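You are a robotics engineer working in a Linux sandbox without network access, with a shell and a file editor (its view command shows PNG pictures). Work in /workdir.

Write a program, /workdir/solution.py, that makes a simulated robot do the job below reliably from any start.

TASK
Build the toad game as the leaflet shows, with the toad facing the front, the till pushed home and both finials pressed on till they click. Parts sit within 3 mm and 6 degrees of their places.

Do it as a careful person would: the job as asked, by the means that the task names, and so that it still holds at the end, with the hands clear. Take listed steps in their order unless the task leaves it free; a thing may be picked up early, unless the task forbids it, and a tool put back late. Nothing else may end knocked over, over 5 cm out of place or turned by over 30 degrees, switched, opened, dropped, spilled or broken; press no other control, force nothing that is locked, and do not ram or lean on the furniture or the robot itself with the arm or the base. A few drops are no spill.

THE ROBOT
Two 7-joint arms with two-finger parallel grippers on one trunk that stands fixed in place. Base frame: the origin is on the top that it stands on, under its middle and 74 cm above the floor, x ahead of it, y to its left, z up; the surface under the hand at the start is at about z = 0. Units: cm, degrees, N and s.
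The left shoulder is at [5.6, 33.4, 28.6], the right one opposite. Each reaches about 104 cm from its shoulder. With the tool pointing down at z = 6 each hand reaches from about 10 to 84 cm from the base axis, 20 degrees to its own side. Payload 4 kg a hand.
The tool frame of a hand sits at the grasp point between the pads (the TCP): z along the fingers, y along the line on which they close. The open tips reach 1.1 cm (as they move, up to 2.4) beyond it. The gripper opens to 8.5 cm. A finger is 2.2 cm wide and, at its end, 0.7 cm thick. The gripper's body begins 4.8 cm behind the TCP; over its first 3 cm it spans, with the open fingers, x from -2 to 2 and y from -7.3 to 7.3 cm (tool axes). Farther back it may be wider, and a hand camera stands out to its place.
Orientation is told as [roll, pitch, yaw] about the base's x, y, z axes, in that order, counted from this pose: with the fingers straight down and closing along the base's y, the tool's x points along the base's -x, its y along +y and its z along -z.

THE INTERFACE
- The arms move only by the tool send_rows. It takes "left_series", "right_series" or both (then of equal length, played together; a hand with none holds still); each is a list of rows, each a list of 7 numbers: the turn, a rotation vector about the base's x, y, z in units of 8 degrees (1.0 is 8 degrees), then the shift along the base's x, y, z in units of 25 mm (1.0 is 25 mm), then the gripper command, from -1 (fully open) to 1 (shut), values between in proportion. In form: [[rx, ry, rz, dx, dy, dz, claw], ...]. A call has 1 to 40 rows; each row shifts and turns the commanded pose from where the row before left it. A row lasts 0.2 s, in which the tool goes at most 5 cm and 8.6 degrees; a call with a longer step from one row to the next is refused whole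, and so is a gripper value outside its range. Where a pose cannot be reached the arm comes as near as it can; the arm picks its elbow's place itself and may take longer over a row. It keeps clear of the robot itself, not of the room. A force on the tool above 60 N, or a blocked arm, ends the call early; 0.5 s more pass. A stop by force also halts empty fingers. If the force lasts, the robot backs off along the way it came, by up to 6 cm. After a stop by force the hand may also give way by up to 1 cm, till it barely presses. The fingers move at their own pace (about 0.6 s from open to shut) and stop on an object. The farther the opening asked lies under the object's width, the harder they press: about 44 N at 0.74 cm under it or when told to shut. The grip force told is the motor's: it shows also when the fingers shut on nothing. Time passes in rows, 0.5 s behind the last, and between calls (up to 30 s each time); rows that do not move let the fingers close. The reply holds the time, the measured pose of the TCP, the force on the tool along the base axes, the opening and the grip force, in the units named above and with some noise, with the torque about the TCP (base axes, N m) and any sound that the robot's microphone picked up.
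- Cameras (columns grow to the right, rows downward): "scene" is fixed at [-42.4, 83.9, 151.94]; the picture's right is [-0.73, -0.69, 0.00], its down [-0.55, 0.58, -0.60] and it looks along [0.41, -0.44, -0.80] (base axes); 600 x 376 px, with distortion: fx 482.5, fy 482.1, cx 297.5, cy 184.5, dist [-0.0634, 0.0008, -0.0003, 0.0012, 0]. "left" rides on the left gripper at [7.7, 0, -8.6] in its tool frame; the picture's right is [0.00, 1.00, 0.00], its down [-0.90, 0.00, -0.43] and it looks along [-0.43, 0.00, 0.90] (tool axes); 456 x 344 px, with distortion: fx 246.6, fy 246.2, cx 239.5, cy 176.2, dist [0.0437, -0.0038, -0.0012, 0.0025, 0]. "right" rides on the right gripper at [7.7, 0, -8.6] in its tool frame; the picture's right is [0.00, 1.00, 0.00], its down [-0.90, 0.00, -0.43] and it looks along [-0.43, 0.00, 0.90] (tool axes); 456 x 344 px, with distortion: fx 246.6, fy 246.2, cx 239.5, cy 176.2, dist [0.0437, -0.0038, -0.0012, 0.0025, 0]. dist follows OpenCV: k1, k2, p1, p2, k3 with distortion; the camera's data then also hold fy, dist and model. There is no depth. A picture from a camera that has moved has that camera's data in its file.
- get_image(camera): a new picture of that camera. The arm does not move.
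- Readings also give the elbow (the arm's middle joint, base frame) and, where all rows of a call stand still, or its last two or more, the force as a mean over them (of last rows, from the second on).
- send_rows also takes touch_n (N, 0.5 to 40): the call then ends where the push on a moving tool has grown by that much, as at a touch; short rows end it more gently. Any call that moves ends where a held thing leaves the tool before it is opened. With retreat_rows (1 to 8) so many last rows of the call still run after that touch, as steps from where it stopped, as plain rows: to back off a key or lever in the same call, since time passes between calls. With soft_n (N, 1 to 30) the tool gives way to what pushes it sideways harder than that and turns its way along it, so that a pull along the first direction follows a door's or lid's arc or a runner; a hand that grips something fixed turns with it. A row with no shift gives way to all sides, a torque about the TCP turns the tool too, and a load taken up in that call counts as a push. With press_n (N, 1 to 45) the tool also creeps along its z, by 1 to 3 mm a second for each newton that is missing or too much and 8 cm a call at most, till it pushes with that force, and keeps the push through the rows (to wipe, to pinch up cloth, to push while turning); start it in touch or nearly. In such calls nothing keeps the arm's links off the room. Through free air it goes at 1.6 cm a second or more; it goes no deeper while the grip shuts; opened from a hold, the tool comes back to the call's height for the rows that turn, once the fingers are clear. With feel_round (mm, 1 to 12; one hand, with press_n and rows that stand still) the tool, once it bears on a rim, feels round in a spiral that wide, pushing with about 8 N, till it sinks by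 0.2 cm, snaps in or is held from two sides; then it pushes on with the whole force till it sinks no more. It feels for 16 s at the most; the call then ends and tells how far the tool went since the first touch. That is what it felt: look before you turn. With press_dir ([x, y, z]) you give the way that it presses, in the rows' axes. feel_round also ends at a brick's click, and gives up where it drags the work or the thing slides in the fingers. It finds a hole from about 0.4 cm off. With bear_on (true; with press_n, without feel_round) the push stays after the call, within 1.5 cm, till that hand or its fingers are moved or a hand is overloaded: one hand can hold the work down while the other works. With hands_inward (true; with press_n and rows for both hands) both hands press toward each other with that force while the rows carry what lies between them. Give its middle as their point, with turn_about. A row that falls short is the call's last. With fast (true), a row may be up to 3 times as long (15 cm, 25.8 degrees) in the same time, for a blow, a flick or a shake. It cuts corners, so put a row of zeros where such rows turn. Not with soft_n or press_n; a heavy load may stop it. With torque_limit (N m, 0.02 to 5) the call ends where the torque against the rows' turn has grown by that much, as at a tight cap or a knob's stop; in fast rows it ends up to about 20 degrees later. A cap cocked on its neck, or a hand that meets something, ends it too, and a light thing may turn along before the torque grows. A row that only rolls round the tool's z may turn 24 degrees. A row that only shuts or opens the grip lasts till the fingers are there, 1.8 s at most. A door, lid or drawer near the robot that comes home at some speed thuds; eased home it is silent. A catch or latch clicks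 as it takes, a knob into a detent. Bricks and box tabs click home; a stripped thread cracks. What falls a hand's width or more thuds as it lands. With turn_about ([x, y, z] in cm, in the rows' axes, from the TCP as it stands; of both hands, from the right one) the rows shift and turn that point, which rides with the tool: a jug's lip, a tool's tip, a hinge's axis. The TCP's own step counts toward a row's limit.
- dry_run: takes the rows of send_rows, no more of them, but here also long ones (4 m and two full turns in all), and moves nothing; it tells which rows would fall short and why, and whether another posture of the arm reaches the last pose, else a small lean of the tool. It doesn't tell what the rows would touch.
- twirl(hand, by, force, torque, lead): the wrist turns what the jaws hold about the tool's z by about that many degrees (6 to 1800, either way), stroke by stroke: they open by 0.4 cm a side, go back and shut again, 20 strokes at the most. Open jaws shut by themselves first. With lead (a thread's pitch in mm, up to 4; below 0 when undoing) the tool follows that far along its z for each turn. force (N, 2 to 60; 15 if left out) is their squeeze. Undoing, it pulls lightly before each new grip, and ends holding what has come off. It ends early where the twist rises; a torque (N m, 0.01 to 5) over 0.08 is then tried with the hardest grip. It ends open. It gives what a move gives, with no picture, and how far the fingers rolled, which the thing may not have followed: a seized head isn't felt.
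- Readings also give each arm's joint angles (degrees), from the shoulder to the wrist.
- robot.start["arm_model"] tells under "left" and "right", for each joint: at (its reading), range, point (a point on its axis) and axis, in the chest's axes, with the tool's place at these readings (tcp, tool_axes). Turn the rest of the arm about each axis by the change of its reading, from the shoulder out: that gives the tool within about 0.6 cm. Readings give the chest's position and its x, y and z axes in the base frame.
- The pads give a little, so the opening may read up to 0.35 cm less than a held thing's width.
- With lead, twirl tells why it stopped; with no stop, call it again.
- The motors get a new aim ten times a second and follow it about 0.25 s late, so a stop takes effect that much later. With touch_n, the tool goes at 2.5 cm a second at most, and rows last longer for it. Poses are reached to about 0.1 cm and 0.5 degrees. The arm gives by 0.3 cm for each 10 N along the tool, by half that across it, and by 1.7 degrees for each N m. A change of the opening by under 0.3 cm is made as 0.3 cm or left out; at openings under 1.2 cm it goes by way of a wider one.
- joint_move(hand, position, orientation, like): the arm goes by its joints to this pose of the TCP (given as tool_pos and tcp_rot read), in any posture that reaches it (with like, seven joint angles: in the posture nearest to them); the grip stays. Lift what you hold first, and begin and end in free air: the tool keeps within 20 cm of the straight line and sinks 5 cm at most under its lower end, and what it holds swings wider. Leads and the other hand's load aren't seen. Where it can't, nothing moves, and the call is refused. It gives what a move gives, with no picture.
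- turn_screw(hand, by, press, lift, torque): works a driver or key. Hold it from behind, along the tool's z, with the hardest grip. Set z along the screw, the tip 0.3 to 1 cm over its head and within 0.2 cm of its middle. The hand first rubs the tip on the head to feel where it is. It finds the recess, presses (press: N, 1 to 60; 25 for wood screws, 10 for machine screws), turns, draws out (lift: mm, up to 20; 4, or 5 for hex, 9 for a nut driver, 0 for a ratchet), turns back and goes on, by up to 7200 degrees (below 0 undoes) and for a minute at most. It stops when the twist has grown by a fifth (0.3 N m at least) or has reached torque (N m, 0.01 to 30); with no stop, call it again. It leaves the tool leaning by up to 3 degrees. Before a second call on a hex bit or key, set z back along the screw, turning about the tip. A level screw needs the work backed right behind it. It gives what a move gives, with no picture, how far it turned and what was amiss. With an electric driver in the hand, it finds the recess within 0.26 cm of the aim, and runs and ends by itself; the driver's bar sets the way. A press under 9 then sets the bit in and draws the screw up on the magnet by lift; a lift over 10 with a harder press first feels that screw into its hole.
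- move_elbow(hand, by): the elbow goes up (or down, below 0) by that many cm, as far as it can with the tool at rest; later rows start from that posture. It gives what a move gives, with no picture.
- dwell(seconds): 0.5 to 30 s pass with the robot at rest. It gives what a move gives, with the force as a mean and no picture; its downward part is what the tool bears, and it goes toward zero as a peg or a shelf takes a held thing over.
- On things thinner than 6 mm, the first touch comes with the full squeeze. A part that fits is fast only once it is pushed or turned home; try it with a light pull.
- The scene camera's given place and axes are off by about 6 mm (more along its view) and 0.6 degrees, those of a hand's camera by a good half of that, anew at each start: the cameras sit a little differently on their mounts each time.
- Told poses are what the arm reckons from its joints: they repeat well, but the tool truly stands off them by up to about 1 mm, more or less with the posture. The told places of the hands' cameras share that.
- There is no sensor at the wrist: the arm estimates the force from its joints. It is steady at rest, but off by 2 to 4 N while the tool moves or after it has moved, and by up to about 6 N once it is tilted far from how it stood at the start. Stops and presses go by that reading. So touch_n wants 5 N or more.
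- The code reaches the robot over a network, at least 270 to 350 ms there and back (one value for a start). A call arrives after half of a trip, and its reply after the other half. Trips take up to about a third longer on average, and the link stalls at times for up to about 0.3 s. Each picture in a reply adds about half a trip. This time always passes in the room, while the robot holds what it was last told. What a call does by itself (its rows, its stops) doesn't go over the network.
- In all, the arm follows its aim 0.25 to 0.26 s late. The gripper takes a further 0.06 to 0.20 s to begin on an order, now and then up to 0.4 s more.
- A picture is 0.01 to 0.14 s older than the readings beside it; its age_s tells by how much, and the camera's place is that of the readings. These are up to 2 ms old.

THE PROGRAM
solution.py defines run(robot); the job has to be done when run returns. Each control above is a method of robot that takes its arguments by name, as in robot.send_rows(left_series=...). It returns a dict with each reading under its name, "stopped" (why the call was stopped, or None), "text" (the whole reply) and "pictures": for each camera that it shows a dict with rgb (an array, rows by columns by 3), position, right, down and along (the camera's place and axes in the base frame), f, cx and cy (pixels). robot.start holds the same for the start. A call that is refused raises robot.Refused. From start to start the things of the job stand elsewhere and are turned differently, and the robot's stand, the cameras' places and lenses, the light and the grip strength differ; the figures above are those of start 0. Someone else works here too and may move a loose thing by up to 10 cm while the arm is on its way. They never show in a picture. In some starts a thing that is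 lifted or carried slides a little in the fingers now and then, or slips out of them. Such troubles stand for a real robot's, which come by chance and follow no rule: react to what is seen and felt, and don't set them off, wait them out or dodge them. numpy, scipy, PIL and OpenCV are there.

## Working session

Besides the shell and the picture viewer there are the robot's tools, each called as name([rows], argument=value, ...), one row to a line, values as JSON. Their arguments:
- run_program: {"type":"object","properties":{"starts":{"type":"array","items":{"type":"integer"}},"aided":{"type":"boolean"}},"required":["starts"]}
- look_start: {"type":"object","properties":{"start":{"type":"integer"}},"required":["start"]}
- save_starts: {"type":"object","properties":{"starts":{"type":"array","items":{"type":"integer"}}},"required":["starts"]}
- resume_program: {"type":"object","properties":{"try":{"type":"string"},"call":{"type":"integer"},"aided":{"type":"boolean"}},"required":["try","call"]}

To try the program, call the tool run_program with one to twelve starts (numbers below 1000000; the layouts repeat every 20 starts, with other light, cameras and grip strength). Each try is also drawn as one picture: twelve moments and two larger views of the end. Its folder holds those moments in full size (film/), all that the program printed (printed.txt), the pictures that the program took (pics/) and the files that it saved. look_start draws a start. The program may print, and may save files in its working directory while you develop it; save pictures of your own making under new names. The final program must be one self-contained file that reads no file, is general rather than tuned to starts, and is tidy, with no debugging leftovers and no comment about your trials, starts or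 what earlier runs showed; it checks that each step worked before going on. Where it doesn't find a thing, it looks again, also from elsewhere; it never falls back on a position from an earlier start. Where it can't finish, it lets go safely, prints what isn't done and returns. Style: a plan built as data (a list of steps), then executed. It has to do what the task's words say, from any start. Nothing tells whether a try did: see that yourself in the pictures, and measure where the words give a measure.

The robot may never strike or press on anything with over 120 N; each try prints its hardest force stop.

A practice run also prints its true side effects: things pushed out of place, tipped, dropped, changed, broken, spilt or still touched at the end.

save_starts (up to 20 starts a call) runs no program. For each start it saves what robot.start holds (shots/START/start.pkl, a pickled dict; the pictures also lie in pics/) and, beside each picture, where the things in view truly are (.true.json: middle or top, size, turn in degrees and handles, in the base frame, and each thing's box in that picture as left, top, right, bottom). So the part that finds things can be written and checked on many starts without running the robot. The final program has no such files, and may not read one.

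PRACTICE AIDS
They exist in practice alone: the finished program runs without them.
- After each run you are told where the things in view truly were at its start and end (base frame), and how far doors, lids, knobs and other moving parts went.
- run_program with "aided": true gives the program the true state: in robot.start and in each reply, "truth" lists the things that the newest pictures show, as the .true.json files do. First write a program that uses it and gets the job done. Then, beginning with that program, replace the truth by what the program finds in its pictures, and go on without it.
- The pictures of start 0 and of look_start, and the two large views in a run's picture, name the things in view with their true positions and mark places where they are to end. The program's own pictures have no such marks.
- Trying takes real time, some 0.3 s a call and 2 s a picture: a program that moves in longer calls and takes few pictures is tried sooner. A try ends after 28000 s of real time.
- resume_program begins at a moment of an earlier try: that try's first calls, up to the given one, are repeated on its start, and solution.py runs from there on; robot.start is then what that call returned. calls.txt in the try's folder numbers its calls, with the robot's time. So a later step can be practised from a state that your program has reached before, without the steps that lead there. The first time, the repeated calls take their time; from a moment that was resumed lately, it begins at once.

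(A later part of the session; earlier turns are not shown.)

```bash
cd /workdir && cat src/a_base.py src/b_shape.py src/c_models.py src/c2_parts.py
```

```text
"""Builds the toad game (sapo) with a two-armed robot.

Lengths are in cm, angles in degrees, forces in N; poses are 4 x 4 matrices.
"""
import itertools
from collections import Counter, namedtuple
from contextlib import contextmanager, suppress
from dataclasses import dataclass, replace
from functools import cached_property, lru_cache, partial

import cv2
import numpy as np
from scipy.spatial import ConvexHull
from scipy.spatial.transform import Rotation

# ---------------------------------------------------------------------------
# Poses
# ---------------------------------------------------------------------------

X, Y, Z = np.eye(3)
DOWN = np.diag([-1.0, 1.0, -1.0, 1.0])      # the tool with its fingers straight down
inv = np.linalg.inv


def length(v):
    return np.linalg.norm(v, axis=-1)


def unit(v):
    v = np.asarray(v, float)
    return v / np.maximum(length(v), 1e-12)[..., None]


def shift(*offset):
    pose = np.eye(4)
    pose[:3, 3] = np.ravel(offset)
    return pose


def turn(axis, angle=1.0):
    pose = np.eye(4)
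    pose[:3, :3] = cv2.Rodrigues(np.radians(np.asarray(axis, float) * angle))[0]
    return pose


def about(point, motion):
    """The motion, carried out about a point instead of the origin."""
    return shift(point) @ motion @ shift(-np.asarray(point))


def apply(pose, points):
    return np.asarray(points, float) @ pose[:3, :3].T + pose[:3, 3]


def rotvec(pose):
    return Rotation.from_matrix(pose[:3, :3]).as_rotvec(degrees=True)


def apart(a, b):
    """Distance and angle between two poses."""
    return length(a[:3, 3] - b[:3, 3]), length(rotvec(inv(a) @ b))


def within(a, b, distance, angle):
    return bool(np.all(np.less(apart(a, b), (distance, angle))))


def blend(a, b, share):
    pose = turn(rotvec(b @ inv(a)), share) @ a
    pose[:3, 3] = a[:3, 3] + share * (b[:3, 3] - a[:3, 3])
    return pose


def align(a, b):
    """The least turn that takes direction a to direction b."""
    axis = np.cross(unit(a), unit(b))
    if length(axis) < 1e-8:
        return np.eye(4) if np.dot(a, b) > 0 else turn(unit(np.cross(a, [0.3, 0.5, 0.8])), 180)
    return turn(unit(axis), np.degrees(np.arctan2(length(axis), unit(a) @ unit(b))))


def heading(direction):
    return np.degrees(np.arctan2(direction[1], direction[0]))


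def slope(direction):
    """Angle between a direction and the vertical."""
    return np.degrees(np.arccos(np.clip(unit(direction)[2], -1, 1)))


# ---------------------------------------------------------------------------
# Shapes
# ---------------------------------------------------------------------------

def box(xs, ys, zs):
    return np.array(list(itertools.product(xs, ys, zs)), float)


def slab(profile, half):
    """A profile of (x, z) points, drawn out along y."""
    return np.array([(x, y, z) for x, z in profile for y in (-half, half)])


def lathe(profile, sides=16):
    """A profile of (radius, z) points, swept round z."""
    angles = np.linspace(0, 2 * np.pi, sides, endpoint=False)
    grow = 1 + (1 - np.cos(np.pi / sides)) * 2 / 3
    return np.array([(r * grow * np.cos(a), r * grow * np.sin(a), z) for r, z in profile for a in angles])


def ball(middle, radii, sides=14):
    angles = np.linspace(0, np.pi, sides // 2, endpoint=False) + np.pi / sides
    grow = 1 + (1 - np.cos(np.pi / sides)) * 2 / 3
    return lathe(grow * np.c_[np.sin(angles), np.cos(angles)], sides) * radii + middle


def rod(start, end, radius, sides=10):
    axis = np.subtract(end, start)
    return apply(shift(start) @ align(Z, axis), lathe([(radius, 0), (radius, length(axis))], sides))


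def both_sides(*solids):
    return [solid * (side, 1, 1) for solid in solids for side in (-1, 1)]


Body = namedtuple("Body", "shape pose")
Patch = namedtuple("Patch", "colour points normal")
Edges = namedtuple("Edges", "points tangents first second colours")


def mark(colour, outline):
    """A flat patch on a face, its outline counter-clockwise as seen from outside."""
    outline = np.array(outline, float)
    return Patch(colour, outline, unit(np.cross(outline[1] - outline[0], outline[2] - outline[1])))


class Shape:
    """A rigid thing: convex solids, listed by colour, and marks on them. Dark marks are holes."""

    def __init__(self, spacing, marks=(), **solids):
        self.spacing, self.marks = spacing, list(marks)
        self.hulls = [ConvexHull(solid) for group in solids.values() for solid in group]
        self.colours = np.array([colour for colour, group in solids.items() for _ in group])
        self.solids = [Patch(colour, hull.points[hull.vertices], None) for colour, hull in zip(self.colours, self.hulls)]
        planes = [np.unique(hull.equations.round(5), axis=0) for hull in self.hulls]
        self.planes = np.vstack(planes)
        self.starts = np.cumsum([0] + [len(p) for p in planes[:-1]])
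        self.corners = np.vstack([solid.points for solid in self.solids])
        self.low, self.high = self.corners.min(0), self.corners.max(0)
        self.middle = (self.low + self.high) / 2
        self.radius = length(self.corners - self.middle).max()

    def distance(self, points):
        """A lower bound of each point's distance, below zero inside."""
        heights = points @ self.planes[:, :3].T + self.planes[:, 3]
        return np.maximum.reduceat(heights, self.starts, axis=1).min(1)

    def entry(self, eye, targets):
        """At which share of the way from the eye to each target the ray enters, and the colour that it meets."""
        shares = np.full((len(targets), len(self.solids)), np.inf)
        near = length(np.cross(unit(targets - eye), self.middle - eye)) < self.radius
        if near.any():
            rates = ((targets[near] - eye) @ self.planes[:, :3].T + 1e-12).astype(np.float32)
            cuts = -(self.planes[:, :3] @ eye + self.planes[:, 3]).astype(np.float32) / rates
            enter = np.maximum.reduceat(np.where(rates < 0, cuts, -np.inf), self.starts, axis=1)
            leave = np.minimum.reduceat(np.where(rates > 0, cuts, np.inf), self.starts, axis=1)
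            shares[near] = np.where((enter < leave) & (enter > 0), enter, np.inf)
        return shares.min(1), self.colours[shares.argmin(1)]

    def along(self, start, end, first, second, colour):
        count = max(1, round(length(end - start) / self.spacing), min(4, round(length(end - start) / 0.2)))
        return [(start + share * (end - start), unit(end - start), first, second, colour)
                for share in (np.arange(count) + 0.5) / count]

    @cached_property
    def edges(self):
        """Points along the open edges, each with its two faces' normals."""
        rims, rows = [], []
        for hole in self.marks:
            if hole.colour == "dark":
                for start, end in zip(hole.points, np.roll(hole.points, -1, 0)):
                    rims += self.along(start, end, hole.normal, np.cross(hole.normal, unit(end - start)), "rim")
        for hull, solid in zip(self.hulls, self.solids):
            normals = hull.equations[:, :3]
            for face, neighbours in enumerate(hull.neighbors):
                for corner, other in enumerate(neighbours):
                    if other > face and normals[face] @ normals[other] < 0.99999:
                        start, end = hull.points[np.delete(hull.simplices[face], corner)]
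                        rows += self.along(start, end, normals[face], normals[other], solid.colour)
        edges = Edges(*map(np.array, zip(*rims, *rows)))
        ways = edges.first + edges.second, edges.first - edges.second, edges.second - edges.first
        keep = np.all([self.distance(edges.points + 0.02 * unit(way)) > -0.001 for way in ways], axis=0)
        keep[:len(rims)] = True
        return Edges(*(column[keep] for column in edges))

    @cached_property
    def skin(self):
        """Points spread over the surface."""
        points = [self.corners]
        for hull in self.hulls:
            for triangle in hull.points[hull.simplices]:
                steps = int(np.ceil(length(triangle - np.roll(triangle, 1, 0)).max() / self.spacing))
                i, j = np.triu_indices(steps + 1)
                points.append(np.c_[i, j - i, steps - j] @ triangle / steps)
        points = np.vstack(points)
        points = points[np.unique(np.round(points / self.spacing), axis=0, return_index=True)[1]]
        return points[self.distance(points) > -0.05]


def clearance(movers, obstacles, enough):
    """How far some bodies stay from others; it isn't worked out beyond what is enough."""
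    least = enough
    for shape, pose in movers:
        middle = apply(pose, shape.middle)
        for other, place in obstacles:
            if length(apply(place, other.middle) - middle) < shape.radius + other.radius + enough:
                points = apply(inv(place) @ pose, shape.skin)
                points = points[np.all((points > other.low - enough) & (points < other.high + enough), axis=1)]
                least = min(least, other.distance(points).min()) if len(points) else least
    return least


def lowest(shape, pose):
    return apply(pose, shape.corners)[:, 2].min()


def crown(shape, pose):
    """A high point of a body, near its middle."""
    points = apply(pose, shape.skin)
    return points[np.argmax(points[:, 2] - 0.3 * length((points - apply(pose, shape.middle))[:, :2]))]


def patches(bodies):
    """The bodies' solids and marks in their places, in the order in which they cover each other from above."""
    placed = []
    for shape, pose in bodies:
        solids = [solid._replace(points=apply(pose, solid.points)) for solid in shape.solids]
        placed += sorted(solids, key=lambda solid: solid.points[:, 2].max())
        placed += [Patch(colour, apply(pose, points), pose[:3, :3] @ normal) for colour, points, normal in shape.marks]
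    return placed


# ---------------------------------------------------------------------------
# The kit. Each thing's x runs to the right and its y to the back of the game.
# ---------------------------------------------------------------------------

DECK, POST_TOP = 7.0, 15.0
HOLES = [(x, y) for x in (-6, 6) for y in (4.6, 0.2, -4.2)] + [(0, -4.6)]
HOLE_RADIUS = 1.1
RECESSES = [(0, 2.6, 1.88, 1.88)] + [(x, -4.2, 0.38, 0.78) for x in (-7.8, -4.2, 4.2, 7.8)]


def cabinet_shape():
    circle = lathe([(HOLE_RADIUS, DECK)], 20)
    square = np.array([(-1, -1, 0), (1, -1, 0), (1, 1, 0), (-1, 1, 0)])
    holes = ([mark("dark", circle + (x, y, 0)) for x, y in HOLES]
             + [mark("dark", square * (w, d, 0) + (x, y, DECK)) for x, y, w, d in RECESSES])
    low, tall = (DECK, 10.0), (DECK, POST_TOP)
    posts = both_sides(
        box((8.8, 11), (-9, -7.48), low), box((8.8, 9.42), (-7.48, -6.8), low),
        box((10.38, 11), (-7.48, -6.8), low), box((9.48, 11), (7.48, 9), tall),
        box((8.8, 9.48), (8.38, 9), tall), box((8.8, 9.42), (6.8, 7.42), tall),
        box((10.38, 11), (6.8, 7.48), tall))
    fittings = both_sides(box((1.8, 2.2), (-5.4, -3.8), (DECK, 8.6)), box((1.8, 2.2), (-5.4, -4.95), (8.6, 9.6)),
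                          box((1.8, 2.2), (-4.25, -3.8), (8.6, 9.6)), rod((9.9, 7.9, POST_TOP), (9.9, 7.9, 15.8), 0.3))
    return Shape(0.4, holes, cream=[box((-11, 11), (-9, 9), (6.2, DECK))], brass=fittings,
                 green=posts + [box((-11, 11), (-9, 9), (0, 6.2))])


CABINET = cabinet_shape()


def fingertip(gap):
    """How far the fingertips reach beyond the grasp point at this opening."""
    return np.sqrt(5.75 ** 2 - (gap / 2 - 0.57) ** 2) - 3.3


@lru_cache(None)
def gripper_shapes(gap):
    """The fingers and the rest of the hand, in the tool frame."""
    inner, tip = gap / 2, fingertip(gap)

    def link(start, end, width):
        ring = lathe([(0.65, 0)], 8)[:, :2]
        return apply(turn(Z, 90), slab(np.vstack([ring + start, ring + end]), width))

    knuckle, heel = (inner + 0.75, tip - 4.4), (inner + 2.35, tip - 4.9)
    crank = (np.interp(gap, (0, 2.5, 8.5), (5.3, 5.75, 6.25)), np.interp(gap, (0, 2.5, 8.5), (-6.0, -6.7, -8.4)))
    finger = [box((-1.1, 1.1), (inner, inner + 0.7), (tip - 3.75, tip)),
              box((-0.8, 0.8), (inner + 0.6, inner + 1.3), (tip - 4.4, tip - 0.7))]
    links = [link(knuckle, (1.32, -7.6), 1.95), link(knuckle, heel, 1.4), link(heel, crank, 1.4),
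             link(crank, (3.1, -8.3), 1.0)]
    rest = [apply(turn(Z, 90), slab([(-2, -4.7), (2, -4.7), (4.1, -8), (-4.1, -8), (3.7, -10), (-3.7, -10)], 1.6)),
            lathe([(3.8, -9.8), (3.8, -22)], 12), lathe([(4.7, -22), (4.7, -35)], 12),
            box((-5.6, -3.3), (-1.8, 1.8), (-11.7, -8.1)), box((3.5, 8.1), (-4.8, 4.8), (-16.5, -13.6)),
            slab([(6.4, -9.0), (8.8, -8.0), (9.8, -10.3), (7.4, -11.3), (3.5, -12.3), (3.5, -11.3)], 1.8)]

    def pair(solids):
        return [solid * (1, side, 1) for solid in solids for side in (-1, 1)]

    return Shape(0.35, black=pair(finger)), Shape(0.9, black=pair(links) + rest)


# The light flanks of the open fingers' pads, which face the hand's camera.
PADS = Shape(0.2, pad=[box((1.099, 1.1), (4.468 * side, 4.962 * side), (-2.575, 0.84)) for side in (-1, 1)])


def toad_shape():
    head = apply(shift(0, -0.7, 4.6) @ turn(X, -25), ball((0, 0, 0), (1.3, 1.3, 0.5)))
    return Shape(0.2, brass=[box((-1.8, 1.8), (-1.8, 1.8), (0, 1.4)), ball((0, 0.55, 2.7), (1.5, 1.5, 1.25)),
                             ball((0, -0.95, 3.35), (1.4, 1.35, 0.33)), head,
                             *both_sides(ball((0.82, -0.1, 5.05), 0.32), ball((1.35, 0.8, 2), (0.45, 1, 0.58)),
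                                         rod((1.3, -1.3, 1.4), (1.1, -0.8, 3), 0.28, 6))],
                 grey=[ball((0, -0.6, 3.9), (1.1, 1.1, 0.5))])


def mill_shape():
    blade = box((-1.68, 1.68), (-1.45, 1.45), (-0.1, 0.1))
    return Shape(0.2, brass=[rod((-2.7, 0, 0), (2.7, 0, 0), 0.23), apply(turn(X, 45), blade),
                             apply(turn(X, -45), blade)])


def bridge_shape():
    spokes = [np.array([np.cos(a), np.sin(a)]) for a in np.radians(np.arange(0, 181, 30))]
    arch = [slab([radius * spoke + (0, 1.7) for spoke in pair for radius in (1.5, 2.1)], 0.7)
            for pair in zip(spokes, spokes[1:])]
    return Shape(0.2, brass=both_sides(box((1.5, 2.1), (-0.7, 0.7), (0, 1.7))) + arch)


def finial_shape():
    return Shape(0.2, brass=[lathe([(1.2, 0), (1.2, 1.1)], 24), lathe([(0.55, 1.1), (0.55, 1.8)], 12),
                             ball((0, 0, 2.35), 0.9, 20)])


def till_shape():
    frame = [box((-5, 5), (0, 6), (0, 0.3)), box((-5, 5), (5.6, 6), (0.3, 2.3)), box((-5, 5), (0, 0.4), (0.3, 2.3)),
             *both_sides(box((4.6, 5), (0.4, 5.6), (0.3, 2.3)), box((1.5, 1.85), (0.4, 5.6), (0.3, 2.3)))]
    plate = [box((-5.6, 5.6), (-0.6, 0), zs) for zs in ((0, 2.29), (2.29, 3))]
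    front = mark("red", [(-5.6, -0.6, 0), (5.6, -0.6, 0), (5.6, -0.6, 3), (-5.6, -0.6, 3)])
    return Shape(0.3, [front], wood=frame, red=plate, brass=[box((-0.8, 0.8), (-2.6, -0.6), (0.9, 2.1))])


def back_wall_shape():
    top = [(x, 8.3 - 0.65 * (x / 9.4) ** 2) for x in np.linspace(-9.4, 9.4, 9)]
    return Shape(0.4, red=[slab(top + [(9.4, 0), (-9.4, 0)], 0.4)])


def side_wall_shape():
    return Shape(0.4, red=[slab([(-7.4, 0), (7.4, 0), (7.4, 7.6), (5, 7.6), (-7.4, 2.85)], 0.4)])


TOAD, MILL, BRIDGE, FINIAL, TILL = toad_shape(), mill_shape(), bridge_shape(), finial_shape(), till_shape()
BACK_WALL, SIDE_WALL = back_wall_shape(), side_wall_shape()
BOARD = Shape(0.6, tray=[box((-10, 10), (-11.5, 11.5), (0, 0.8)), box((-10, 10), (10.85, 11.5), (0.8, 2)),
                         *[rod((x, 8.5, 0.8), (x, 8.5, 1.5), 0.25, 6) for x in (2.5, 7)]])
RACK = Shape(0.6, tray=[box((-11, 11), (-8.5, 8.5), (0, 0.8))]
             + both_sides(*[box((3.2, 5.8), (y + 0.45 * s, y + 0.9 * s), (0.8, 2.2)) for y in (-5.5, 0, 5.5) for s in (-1, 1)]))
LEAFLET = Shape(1.5, paper=[apply(turn(Z, 90), slab([(-9.65, 0), (9.65, 26.5), (9.65, 0)], 21))])
STAND = Shape(1.5, black=[lathe([(4.5, 0), (4.5, 8)]), box((-9, 5), (-2.6, 2.6), (6, 9)), rod((0, 0, 8), (-5, 0, 60), 2.5),
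                          *[lathe([(5.6, 0), (5.6, 35)]) + (6, y, 0) for y in (-33, 33)]])


def resting(shape, rotation):
    """The pose in which a shape, so turned, stands on z = 0 with its middle over the origin."""
    middle = apply(rotation, shape.middle)
    return shift(-middle[0], -middle[1], -apply(rotation, shape.corners)[:, 2].min()) @ rotation


# A rough grip serves to set a part down or to hand it over, never to bring it into its seat.
Grip = namedtuple("Grip", "tool width effort rough")


def grips(pinch, across, width, bite, leans=(0,), rolls=(0, 180), effort=0.0, rough=False):
    """Tool poses in a part's frame. The pads close on the pinch point; their tips pass it by the bite."""
    tools = [shift(pinch) @ turn(across, lean) @ align(Y, across) @ DOWN @ turn(Z, roll)
             for lean in leans for roll in rolls]
    return [Grip(tool @ shift(0, 0, bite - fingertip(width)), width, effort, rough) for tool in tools]


def rough_grips(pinch, across, width, bite, leans, effort=1.0):
    return grips(pinch, across, width, bite, leans, effort=effort, rough=True)


def wall_grips(shape, x, z):
    """Grips by the faces: so far off the middle that the hand's camera sees the nearer end, and rough ones all round."""
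    found = grips((x, 0, z), Y, 0.8, 1.2, rolls=[180]) + grips((x, 0, z + 0.8), Y, 0.8, 1.2, rolls=[180], effort=1)
    for lean in range(0, 360, 45):
        outside = shape.middle + 20 * turn(Y, lean)[:3, 2]
        depth = 20 * shape.entry(outside, shape.middle[None])[0][0] + 1.2
        found += rough_grips(outside - depth * turn(Y, lean)[:3, 2], Y, 0.8, 0.8, [lean], 2)
    return found


SAME, HALF_TURN = np.eye(4), turn(Z, 180)
STEEP = [lean for lean in range(-165, 181, 15) if abs(lean) > 15]


@dataclass(eq=False)
class Kind:
    name: str
    shape: Shape
    colours: list                       # the colours by which it is found
    rests: tuple = ((SAME, 360),)       # the ways it can lie, upright first, each with its range of headings
    grips: tuple = ()
    twins: tuple = (SAME,)              # the turns that leave it the same
    count: int = 1
    steady: float = 0                   # the tilt from which it rocks back upright


FURNISHING = {kind.name: kind for kind in [
    Kind("cabinet", CABINET, ["cream", "dark", "green"]), Kind("board", BOARD, ["tray"], [(SAME, 180)]),
    Kind("rack", RACK, ["tray"], [(SAME, 180)]), Kind("leaflet", LEAFLET, ["paper"])]}
KINDS = {kind.name: kind for kind in [
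    Kind("toad", TOAD, ["brass"], steady=10,
         rests=[(turn(*tilt), 360) for tilt in ((X, 0), (X, -85), (X, 80), (Y, 96), (Y, -96))],
         grips=grips((0, 0, 1.4), X, 3.6, 0.62, (0, -15, 15)) + rough_grips((0, 0, 1.4), X, 3.6, 0.4, STEEP)
         + rough_grips((1.2, 0, 1.3), Y, 3.6, 0.45, (45, 90, 135)) + rough_grips((-1.2, 0, 1.3), Y, 3.6, 0.45, (-45, -90, -135))),
    Kind("mill", MILL, ["brass"], [(SAME, 180)], twins=[turn(X, angle) @ half for angle in range(0, 360, 90) for half in (SAME, HALF_TURN)],
         grips=grips((0, 0, 0), X, 5.4, 0.85) + grips((0, 0, 0), X, 5.4, 0.6, (0, -15, 15), effort=0.5)
         + grips((0, 0, 0), Y, 2.2, 0.3, effort=2) + rough_grips((0, 0, 0), X, 5.4, 0.4, (30, 45, 60))
         + rough_grips((0.6, 0, 0.4), Y, 2.2, 0.3, (45, 90))),
    Kind("bridge", BRIDGE, ["brass"], [(SAME, 180), (turn(X, 90), 360)], twins=[SAME, HALF_TURN], count=2,
         grips=grips((0, 0, 3.4), Y, 1.4, 1.2, (0, -15, 15)) + grips((0, 0, 3.4), Y, 1.4, 0.3, effort=1.5)
         + grips((0, 0, 1.3), X, 4.2, 0.4, (0, -15, 15), effort=2) + rough_grips((0, 0.45, 1.1), X, 4.2, 0.25, (-38, -45, -52, -135))
         + rough_grips((0, 0, 1.1), X, 4.2, 0.5, (-90, 180)) + rough_grips((1.8, 0, 1.9), Y, 1.4, 0.6, (45, 90, 135))
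         + rough_grips((0, 0, 1.9), Z, 3.8, 0.5, [180], 2)),
    Kind("back wall", BACK_WALL, ["red"], [(SAME, 180), (turn(X, 90), 360)], twins=[SAME, HALF_TURN],
         grips=wall_grips(BACK_WALL, 3.8, 4) + rough_grips((8.3, 0, 3.96), Z, 7.92, 0.3, (0, 180))),
    Kind("side wall", SIDE_WALL, ["red"], [(SAME, 360), (turn(X, 90), 360), (turn(X, -90), 360)], count=2,
         grips=wall_grips(SIDE_WALL, 1.6, 4) + rough_grips((-6.3, 0, 1.84), Z, 3.68, 0.3, (0, 180))
         + rough_grips((6.2, 0, 3.8), Z, 7.6, 0.3, (0, 180))),
    Kind("finial", FINIAL, ["brass"], [(SAME, 1), (turn(X, 101), 360)], count=2, steady=20,
         twins=[turn(Z, angle) for angle in range(0, 360, 30)],
         grips=grips((0, 0, 0.65), X, 2.4, 0.45) + rough_grips((0, 0, 0.8), X, 2.4, 0.4, (-58, -65))
         + rough_grips((0, 0, 0.8), X, 2.4, 0.4, (-30, -73, -100, -140), 3) + rough_grips((0, 0, 1.63), Z, 3.25, 0.3, [180], 3)
         + rough_grips((0, 1, 0.55), Z, 1.1, 0.2, [180], 3)),
    Kind("till", TILL, ["red", "brass"], [(SAME, 360), (turn(X, -90), 360), (turn(X, 173.5), 360)],
         grips=grips((0, -2.3, 1.5), X, 1.6, 0.65, (0, -8, 12), [0]) + rough_grips((0, 3, 2), X, 3.7, 0.5, range(-30, 31, 15))
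         + rough_grips((0, -1.9, 1.5), X, 1.6, 0.4, (0, 45, 90, 135, 180), 2) + rough_grips((0, -1.9, 1.5), Z, 1.2, 0.4, (-45, 0, 45), 2)
         + rough_grips((3.4, 2.7, 1.3), Y, 6.6, 0.3, (0, 45, 90, 180), 3) + rough_grips((-3.4, 2.7, 1.3), Y, 6.6, 0.3, (0, -45, -90, 180), 3))]}

# seat:   the part's place in the cabinet's frame
# insert: how the hand brings it there
# finish: what makes it fast once the hand has let go
# gates:  where, counted from the seat, it enters a socket, a groove or an opening
# beside: a shift that sets a small part on the rim instead, to feel how deep it lies in the fingers
Step = namedtuple("Step", "name kind seat insert finish gates beside", defaults=[None])
SOCKET, PIN, SIDE_GROOVES = [(0, 0, 0.6)], [(0, 0, 0.8)], [(0, -0.25, 8), (0, 0, 3)]
PLAN = [Step(name, KINDS[kind], *rest) for name, kind, *rest in [
    ("toad", "toad", shift(0, 2.6, 6.4), "set in", None, SOCKET, (0.6, 0.6, 0)),
    ("mill", "mill", shift(0, -4.6, 8.8), "set in", None, [(0, 0, 1.03)], (0, 0.58, 0)),
    ("left bridge", "bridge", shift(-6, -4.2, 6.4), "set in", None, SOCKET, (0, 0.6, 0)),
    ("right bridge", "bridge", shift(6, -4.2, 6.4), "set in", None, SOCKET, (0, 0.6, 0)),
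    ("back wall", "back wall", shift(0, 7.9, DECK), "slide down", "press down", [(0, 0, 8)]),
    ("left side wall", "side wall", shift(-9.9, 0, DECK) @ turn(Z, 90), "slide down", "press down", SIDE_GROOVES),
    ("right side wall", "side wall", shift(9.9, 0, DECK) @ turn(Z, 90), "slide down", "press down", SIDE_GROOVES),
    ("left finial", "finial", shift(-9.9, 7.9, POST_TOP), "set in", "click on", PIN, (0, 0.6, 0)),
    ("right finial", "finial", shift(9.9, 7.9, POST_TOP), "set in", "click on", PIN, (0, 0.6, 0)),
    ("till", "till", shift(0, -9, 1.5), "slide in", "push home", [(0, -6, 0.2)])]]
```

```bash
cd /workdir && cat src/d_view.py
```

```text
# ---------------------------------------------------------------------------
# Pictures
# ---------------------------------------------------------------------------

# Each material is a line of tones (log red/green, log blue/green), counted from
# the deck's cream, and the width of that line. Gloss draws a tone toward grey.
MATERIALS = {
    "cream": ([(-0.03, 0.08), (0.07, -0.12)], 0.06),
    "wood": ([(0.24, -0.12), (0.42, -0.5)], 0.06),
    "table": ([(0.3, 0.2), (0.68, -0.22), (0.87, -0.85)], 0.09),
    "brass": ([(0.25, -0.8), (0.5, -1.3), (0.9, -2.2), (0.9, -1.45), (1.4, -1.2)], 0.12),
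    "green": ([(-0.6, 0.1), (-0.8, -0.35), (-1.5, -0.25)], 0.18),
    "red": ([(1.0, 0.4), (1.5, 0), (2.4, 0)], 0.15),
    "grey": ([(-0.1, 0.42), (-0.2, 0.55)], 0.1)}
LOOKS = {"tray": "wood", "paper": "grey", "pad": "grey", "red fold": "red", "wood fold": "wood", "rim": "cream"}
CREAM = np.array([0.2, -0.62])
TONE_STEP, TONE_LIMIT = 0.025, 2.5


def material_table():
    """For each tone, the chance of each material."""
    axis = np.arange(-TONE_LIMIT, TONE_LIMIT + TONE_STEP, TONE_STEP)
    tones = np.stack(np.meshgrid(axis, axis, indexing="ij"), -1)
    scores = []
    for line, width in MATERIALS.values():
        points = np.vstack([np.linspace(a, b, 12) for a, b in zip(line, line[1:])])
        scores.append((1 + (length(tones[:, :, None] - points).min(2) / width) ** 2 / 6) ** -4)
    return np.float32(scores / np.sum(scores, 0))


MATERIAL_TABLE = material_table()


def small_motion(values):
    """A shift (three values) and a turn (three more) as one pose."""
    return shift(values[:3]) @ turn(values[3:6])


def sample(image, pixels):
    """The image's values at pixel places given as rows x columns x 2; zero outside."""
    return cv2.remap(image, pixels.astype(np.float32), None, cv2.INTER_LINEAR)


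def fill(canvas, corners, value):
    outline = cv2.convexHull(np.int32(np.clip(corners, -4000, 4000) * 16))
    cv2.fillConvexPoly(canvas, outline, value, shift=4)


def camera_pose(picture):
    pose = shift(picture["position"])
    pose[:3, :3] = Rotation.from_matrix(np.array([picture["right"], picture["down"], picture["along"]]).T).as_matrix()
    return pose


class Camera:
    """What is known of a hand camera: its told mount, that mount's error and its colour cast."""

    def __init__(self, picture, tool):
        self.mount = inv(tool) @ camera_pose(picture)
        self.error, self.cream = np.eye(4), CREAM


class View:
    """One picture from a hand camera, with the hand as it then stood."""

    def __init__(self, picture, camera, gap, reading):
        self.camera, self.told, self.gap, self.reading = camera, camera_pose(picture), gap, reading
        self.focal = np.array([picture["f"], picture.get("fy", picture["f"])])
        self.centre = np.array([picture["cx"], picture["cy"]])
        self.dist = np.array(picture.get("dist", np.zeros(5)), float)
        self.light = cv2.GaussianBlur(((picture["rgb"].astype(np.float32) + 0.5) / 256) ** 2.2, (0, 0), 0.6)
        logs = np.log(self.light + 0.002)
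        self.tones = logs[..., [0, 2]] - logs[..., [1]]
        self.develop()

    def develop(self):
        """Applies the camera's calibration and sorts the pixels by material."""
        self.pose, self.tool = self.told @ self.camera.error, self.told @ inv(self.camera.mount)
        self.eye, self.hand = self.pose[:3, 3], [Body(shape, self.tool) for shape in gripper_shapes(round(self.gap, 1))]
        cells = np.rint((np.clip(self.tones - self.camera.cream, -TONE_LIMIT, TONE_LIMIT) + TONE_LIMIT) / TONE_STEP)
        chance = dict(zip(MATERIALS, MATERIAL_TABLE[:, cells[..., 0].astype(int), cells[..., 1].astype(int)]))
        brightness = self.light[..., 1]
        deck = np.average(brightness, weights=chance["cream"] * brightness + 1e-9)
        chance["dark"] = 1 / (1 + (brightness / np.float32(0.25 * deck)) ** 4)
        chance["cream"] = chance["cream"] * (1 - chance["dark"])
        total = self.light.sum(2)
        chance["rim"] = 1 / (1 + (0.35 * cv2.dilate(cv2.blur(total, (3, 3)), np.ones((11, 11), np.uint8)) / total) ** 4)
        chance["red fold"], chance["wood fold"] = chance["red"], chance["wood"] + chance["table"] + chance["brass"]
        chance["paper"] = chance["grey"] * np.clip(brightness / 0.1 - 1, 0, 1)
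        darkest = cv2.erode(cv2.blur(brightness, (3, 3)), np.ones((25, 25), np.uint8))
        chance["pad"] = (0.3 + 0.7 * chance["grey"]) / (1 + (1.8 * darkest / brightness) ** 6)
        chance["tray"] = chance["wood"] + chance["brass"] + chance["red"]
        glaring = np.clip(10 * self.light[..., 0] - 7.5, 0, 1)
        murky = (1 - chance["green"]) / (1 + (brightness / 0.009) ** 4)
        chance["brass"] = np.maximum(chance["brass"], 0.45 * np.maximum(glaring, murky))    # these may be brass too
        self.chance = chance
        self.open = 1 - self.covered(patches(self.hand), 3)

    def project(self, points):
        local = (points - self.eye) @ self.pose[:3, :3]
        x, y = np.clip(np.moveaxis(local[..., :2] / np.maximum(local[..., 2:], 1e-3), -1, 0), -3, 3)
        k1, k2, p1, p2, k3 = self.dist
        r = np.minimum(x * x + y * y, 2)
        gain = 1 + r * (k1 + r * (k2 + r * k3))
        return np.stack([x * gain + 2 * p1 * x * y + p2 * (r + 2 * x * x),
                         y * gain + 2 * p2 * x * y + p1 * (r + 2 * y * y)], -1) * self.focal + self.centre

    def covered(self, solids, margin):
        """One where these solids, grown by some pixels, show in the picture, else zero."""
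        canvas = np.zeros(self.light.shape[:2], np.float32)
        for solid in solids:
            if np.min((solid.points - self.eye) @ self.pose[:3, 2]) > 1:
                fill(canvas, self.project(solid.points), 1.0)
        return cv2.dilate(canvas, np.ones((2 * margin + 1,) * 2, np.uint8))


# ---------------------------------------------------------------------------
# Finding things by their coloured silhouettes
# ---------------------------------------------------------------------------

Match = namedtuple("Match", "score share seen pose")


class Evidence:
    """What some views show round a place, laid out on a level grid through it.

    Pixels that the hand or the given solids cover count neither for nor against anything.
    """

    def __init__(self, views, solids, middle, half, cell):
        self.middle, self.cell = np.array(middle, float), cell
        self.half = np.ceil(np.broadcast_to(half, 2) / cell).astype(int)
        xs, ys = (np.arange(-n, n + 1) * cell for n in self.half)
        self.grid = np.stack(np.meshgrid(xs, ys, 0.0), -1)[:, :, 0] + middle
        self.layers = []
        for view in views:
            pixels = view.project(self.grid)
            known = sample(view.open * (1 - view.covered(solids, 1)), pixels)
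            if known.any():
                self.layers.append((view, pixels, known, {}))

    @staticmethod
    def votes(layer, colour):
        view, pixels, known, cache = layer
        if colour not in cache:
            cache[colour] = known * (1.75 * sample(view.chance[colour], pixels) - 0.75)
        return cache[colour]

    def agreed(self, colour):
        """Where the views agree on this colour."""
        votes = sum(self.votes(layer, colour) for layer in self.layers)
        seen = sum(layer[2] for layer in self.layers)
        return np.uint8(votes > np.maximum(0.4 * seen, 0.4) * np.ones(self.grid.shape[:2]))

    def blobs(self, colour, area):
        """Middles of the patches of this colour, the largest first."""
        _, _, stats, middles = cv2.connectedComponentsWithStats(self.agreed(colour))
        areas = stats[:, cv2.CC_STAT_AREA] * self.cell ** 2
        return [self.middle + np.r_[(middles[label] - self.half) * self.cell, 0]
                for label in 1 + np.argsort(-areas[1:]) if areas[label] > area]

    def match(self, group, pose, colours, span):
        """Slides a group of bodies from a pose by up to span; gives the best fit of their colours."""
        drawing = patches(Body(shape, pose @ place) for shape, place in group)
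        corners = np.vstack([patch.points for patch in drawing])
        ends = np.cumsum([len(patch.points) for patch in drawing])[:-1]
        steps = np.ceil(np.broadcast_to(span, 2) / self.cell).astype(int)
        total, stencils = np.zeros(2 * steps[::-1] + 1, np.float32), []
        for layer in self.layers:
            eye = layer[0].eye
            cast = eye + (corners - eye) * (eye[2] - self.middle[2]) / np.maximum(eye[2] - corners[:, 2:], 1)
            cells = (cast - self.middle)[:, :2] / self.cell + self.half
            low = np.maximum(np.floor(cells.min(0)), steps).astype(int)
            high = np.minimum(np.ceil(cells.max(0)) + 1, 2 * self.half + 1 - steps).astype(int)
            if np.any(high <= low):
                continue
            canvas = np.zeros(3 * (high - low)[::-1], np.uint8)
            for patch, corners_here in zip(drawing, np.split(3 * (cells - low) + 1, ends)):
                if patch.normal is None or patch.normal @ (eye - patch.points[0]) > 0:
                    fill(canvas, corners_here, colours.index(patch.colour) + 1 if patch.colour in colours else 0)
            canvas = canvas[1::3, 1::3]
            window = np.s_[low[1] - steps[1]:high[1] + steps[1], low[0] - steps[0]:high[0] + steps[0]]
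            for number, colour in enumerate(colours, 1):
                stencil = np.float32(canvas == number)
                if stencil.any():
                    total += cv2.matchTemplate(self.votes(layer, colour)[window], stencil, cv2.TM_CCORR)
            stencils.append((layer[2][window], canvas > 0))
        row, column = np.unravel_index(total.argmax(), total.shape)
        seen = sum(known[row:, column:][:len(used), :len(used.T)][used].sum() for known, used in stencils)
        whole = max((used.sum() for _, used in stencils), default=0)
        offset = (np.array([column, row]) - steps) * self.cell
        return Match(total.max() * self.cell ** 2, total.max() / (seen + 1), seen / (whole + 1), shift(*offset, 0) @ pose)


# ---------------------------------------------------------------------------
# Measuring things by their edges
# ---------------------------------------------------------------------------

# A shape in a view. Its pose is placing(values), for the values that are to be measured.
Sighting = namedtuple("Sighting", "shape view placing blockers")
Outline = namedtuple("Outline", "points pixels normals weights")
Measure = namedtuple("Measure", "values doubts support")


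def outline(shape, pose, view, blockers):
    """The points where a view shows a shape against another colour, or a fold of a wall; their pixels, normals and colours."""
    edges, eye = shape.edges, apply(inv(pose), view.eye)
    rays = eye - edges.points
    facing = np.sort([(unit(rays) * normals).sum(1) for normals in (edges.first, edges.second)], axis=0)
    folds = (facing[0] > 0.12) & np.isin(edges.colours, ("red", "wood")) & ((edges.first * edges.second).sum(1) < 0.5)
    edges = edges._replace(colours=np.char.add(edges.colours, np.where(folds, " fold", "")))
    chosen = np.flatnonzero(folds | (facing[0] * facing[1] < 0))
    pixels = view.project(apply(pose, edges.points[chosen]))
    chosen = chosen[np.all((pixels > 5) & (pixels < np.array(view.light.shape[1::-1]) - 6), axis=1)]
    points, tangents, first, second, colours = (column[chosen] for column in edges)
    across = np.cross(rays[chosen], tangents)
    beside = points + 0.006 * across * np.sign((across * (first + second)).sum(1, keepdims=True))
    hits = [other.entry(apply(inv(place), view.eye), apply(inv(place) @ pose, np.vstack([points, beside])))
            for other, place in [Body(shape, pose), *blockers]]
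    shares, met = (np.array(column) for column in zip(*hits))
    backdrop = np.where(np.isfinite(shares.min(0)), met[shares.argmin(0), np.arange(2 * len(points))], "")
    ranges = length(rays[chosen])
    clear = (shares.min(0)[:len(points)] > 1 - 0.06 / ranges) & (backdrop[len(points):] != colours)
    clear &= length(across) > 0.2 * ranges
    pixels, ahead, outside = (view.project(apply(pose, places[clear])) for places in (
        points, points + 0.01 * tangents, beside))
    normals = unit((ahead - pixels)[:, ::-1] * (1, -1))
    normals *= np.sign(((outside - pixels) * normals).sum(1, keepdims=True))
    return points[clear], pixels, normals, colours[clear]


def trace(shape, pose, view, blockers, reach):
    """Looks across the expected outline, so many pixels each way, for the edge of the thing's colour."""
    points, pixels, normals, colours = outline(shape, pose, view, blockers)
    offsets, weights = np.zeros(len(points)), np.zeros(len(points))
    steps = np.arange(-reach - 2.5, reach + 2.6, 0.5)
    for colour in set(colours):
        own = colours == colour
        places = pixels[own, None] + steps[:, None] * normals[own, None]
        light, chance = sample(view.light, places), sample(view.chance[colour], places)
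        tone = np.exp(np.insert(MATERIALS[LOOKS.get(colour, colour)][0][1] + view.camera.cream, 1, 0))
        rise = light[:, 2:] - light[:, :-2]
        fold = colour.endswith("fold")
        shading = 0.6 if fold else 0.75
        rise = length(rise - shading * (rise @ unit(tone))[..., None] * unit(tone))[:, 3:-3]
        before, peak, after = rise[:, :-2], rise[:, 1:-1], rise[:, 2:]
        fitting = (0.05 + chance[:, :-10]) * (chance[:, 10:] if fold else 1.1 - chance[:, 10:])
        merit = (peak >= before) * (peak > after) * peak * fitting * (1 - 0.4 * (steps[5:-5] / reach) ** 2)
        best = np.arange(len(merit)), merit.argmax(1)
        bend = np.minimum(before[best] - 2 * peak[best] + after[best], -1e-9)
        offsets[own] = steps[5:-5][best[1]] + np.clip(0.25 * (before[best] - after[best]) / bend, -0.25, 0.25)
        grain = 0.0015 + 0.01 * light.mean((1, 2))
        weights[own] = (merit[best] > 0) * fitting[best] / (1 + (grain / (peak[best] + 1e-9)) ** 2)
    return Outline(points, pixels + offsets[:, None] * normals, normals, weights)


def measure(sightings, spreads, reaches=(5, 2.5, 1.5)):
    """The values at which the shapes' outlines lie on the pictures' edges.

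    The spreads tell how far each value is expected to lie from zero.
    """
    spreads = np.array(spreads, float)
    free = np.flatnonzero(spreads)
    values = np.zeros(len(spreads))
    for reach in reaches:
        traces = [trace(shape, placing(values), view, blockers, reach) for shape, view, placing, blockers in sightings]

        def misses(trial):
            return np.concatenate([((s.view.project(apply(s.placing(trial), t.points)) - t.pixels) * t.normals).sum(1)
                                   for s, t in zip(sightings, traces)])

        miss = misses(values)
        slopes = np.array([misses(values + 0.01 * step) - miss for step in np.diag(spreads)[free]]).T / 0.01
        trust = np.concatenate([t.weights * 300 / (20 + t.weights.sum()) for t in traces])
        change = np.zeros(len(free))
        for width in np.geomspace(reach, 0.25 * reach, 6):
            closeness = 1 / (1 + ((miss + slopes @ change) / width) ** 2) ** 2
            weighted = slopes.T * trust * closeness
            normal = weighted @ slopes + np.eye(len(free))
            change = np.linalg.solve(normal, -weighted @ miss - values[free] / spreads[free])
        values[free] += change * spreads[free]
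    doubts = np.zeros(len(spreads))
    doubts[free] = np.sqrt(np.diag(inv(normal))) * spreads[free]
    near = np.abs(miss + slopes @ change) < 1
    return Measure(values, doubts, np.concatenate([t.weights for t in traces])[near].sum() / (len(miss) + 5))


def nudged(body, values):
    """A body's pose after a small motion about its middle, along the base's axes."""
    return about(apply(body.pose, body.shape.middle), small_motion(values)) @ body.pose


def shown(view, error):
    """How things seem to move if a view's camera is off by a small motion."""
    return view.pose @ inv(view.pose @ small_motion(error))


def settle(body, views, spreads, blockers=(), reaches=(5, 2.5, 1.5)):
    """A body's pose as its edges in the views give it, and how well they support it.

    Several views also tell what is left of the error in the camera's bearing.
    """
    def placing(view, values):
        return shown(view, np.r_[0, 0, 0, values[6:], 0]) @ nudged(body, values)

    sightings = [Sighting(body.shape, view, partial(placing, view), [*view.hand, *blockers]) for view in views]
    bearing = 0.2 if len(views) > 1 else 0
    found = measure(sightings, [*spreads, bearing, bearing], reaches)
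    return nudged(body, found.values), found


def follow_wall(shape, view, held, pads, blockers):
    """A wall's pose in the tool frame, in which it may have slid or pivoted; and how well the view supports it.

    The hand sees it edge on, with glare along it: the edges across it fix the pose, those along it only check it.
    """
    points, _, normals, _ = outline(shape, view.tool @ held, view, blockers)
    if len(points) < 8:
        return held, 0
    logs, across = np.log(view.light + 0.05), np.abs(normals[:, 1]) > 0.7
    rises = [length(cv2.Sobel(logs, -1, *order)) for order in ((0, 1), (1, 0))]
    rows, columns = (rise / (rise + 1.2) for rise in rises)
    columns = cv2.dilate(columns, np.ones((1, 3), np.uint8))
    weights = np.where(across, 0.25, 3 / max(1, np.sum(~across)))
    best = np.zeros(3)
    for spans in (np.s_[-0.2:0.21:0.1, -0.4:2.6:0.1, -12:12.1:0.5], np.s_[-0.12:0.13:0.03, -0.15:0.16:0.025, -0.75:0.8:0.125]):
        trials = best + np.mgrid[spans].reshape(3, -1).T
        pivots = Rotation.from_rotvec(trials[:, 2:] * Y, degrees=True).as_matrix()
        moved = (apply(held, points) - pads) @ pivots.transpose(0, 2, 1) + pads + (trials[:, :2] @ [X, Z])[:, None]
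        pixels = view.project(apply(view.tool, moved))
        support = np.where(across, sample(rows, pixels), sample(columns, pixels)) @ weights
        doubt = 0.12 * np.log1p(np.sum((trials * (10, 10, 1)) ** 2, axis=1)) + 7 * trials[:, 0] ** 2
        best = trials[np.argmax(support - doubt)]
    return about(pads, shift(best[0], 0, best[1]) @ turn(Y, best[2])) @ held, support.max() / weights.sum()


def follow_till(shape, view, held, pads, blockers):
    """The same for the till, whose edges show well enough to be traced from a number of guesses."""
    def fit(start, reaches):
        def moved(values):
            return about(pads, small_motion(values)) @ start

        sighting = Sighting(shape, view, lambda values: view.tool @ moved(values), blockers)
        found = measure([sighting], (0.15, 0.03, 0.15, 0.1, 1.5, 0.1), reaches)
        return moved(found.values), found.support

    def merit(found):
        pose, support = found
        return support - 0.1 * length(apply(pose @ inv(held), pads) - pads) - 0.01 * apart(pose, held)[1]

    starts = [about(pads, shift(-slide * view.tool[2, :3]) @ turn(Y, pivot)) @ held
              for slide in (0, 0.4, 0.8, 1.4) for pivot in (0, -4, 4, -9, 9, -15, 15)]
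    return fit(max((fit(start, (5, 2.5)) for start in starts), key=merit)[0], (2.5, 1.5))


def calibrate(camera, views, cabinet):
    """Finds a camera's mount error and colour cast, and the cabinet's pose. False if the views disagree.

    The cabinet fixes the camera's bearing from afar, the hand's own pads from close by.
    """
    def cabinet_pose(number, values):
        arm_error = np.r_[values[12:15], 0, 0, 0] + values[15 + 6 * number:][:6]
        return shown(views[number], values[6:12] + arm_error) @ nudged(cabinet, values)

    def pads_pose(view, values):
        return shown(view, values[6:12]) @ view.tool

    far = [Sighting(CABINET, view, partial(cabinet_pose, number), view.hand) for number, view in enumerate(views)]
    near = [Sighting(PADS, view, partial(pads_pose, view), ()) for view in views]
    spreads = [1, 1, 0, 0, 0, 3] + [0.4] * 6 + [0.12] * 3 + [0.04] * 6 * len(views)
    for sightings, reaches in (far, (9, 6, 3)), (far + near, (7, 5, 3, 2, 1.5)):
        found = measure(sightings, spreads, reaches)
        if found.support < 0.4:
            return False
        cabinet.pose, camera.error = nudged(cabinet, found.values), camera.error @ small_motion(found.values[6:12])
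        for view in views:
            view.develop()
    deck = apply(cabinet.pose, [[(x, y, DECK) for x in np.linspace(-4, 4, 9) for y in (-8, -2, -1, 0, 6, 7, 8)]])
    tones = np.vstack([sample(view.tones, view.project(deck))[sample(view.open, view.project(deck)) > 0.99]
                       for view in views])
    camera.cream = np.median(tones, axis=0)
    for view in views:
        view.develop()
    return True
```

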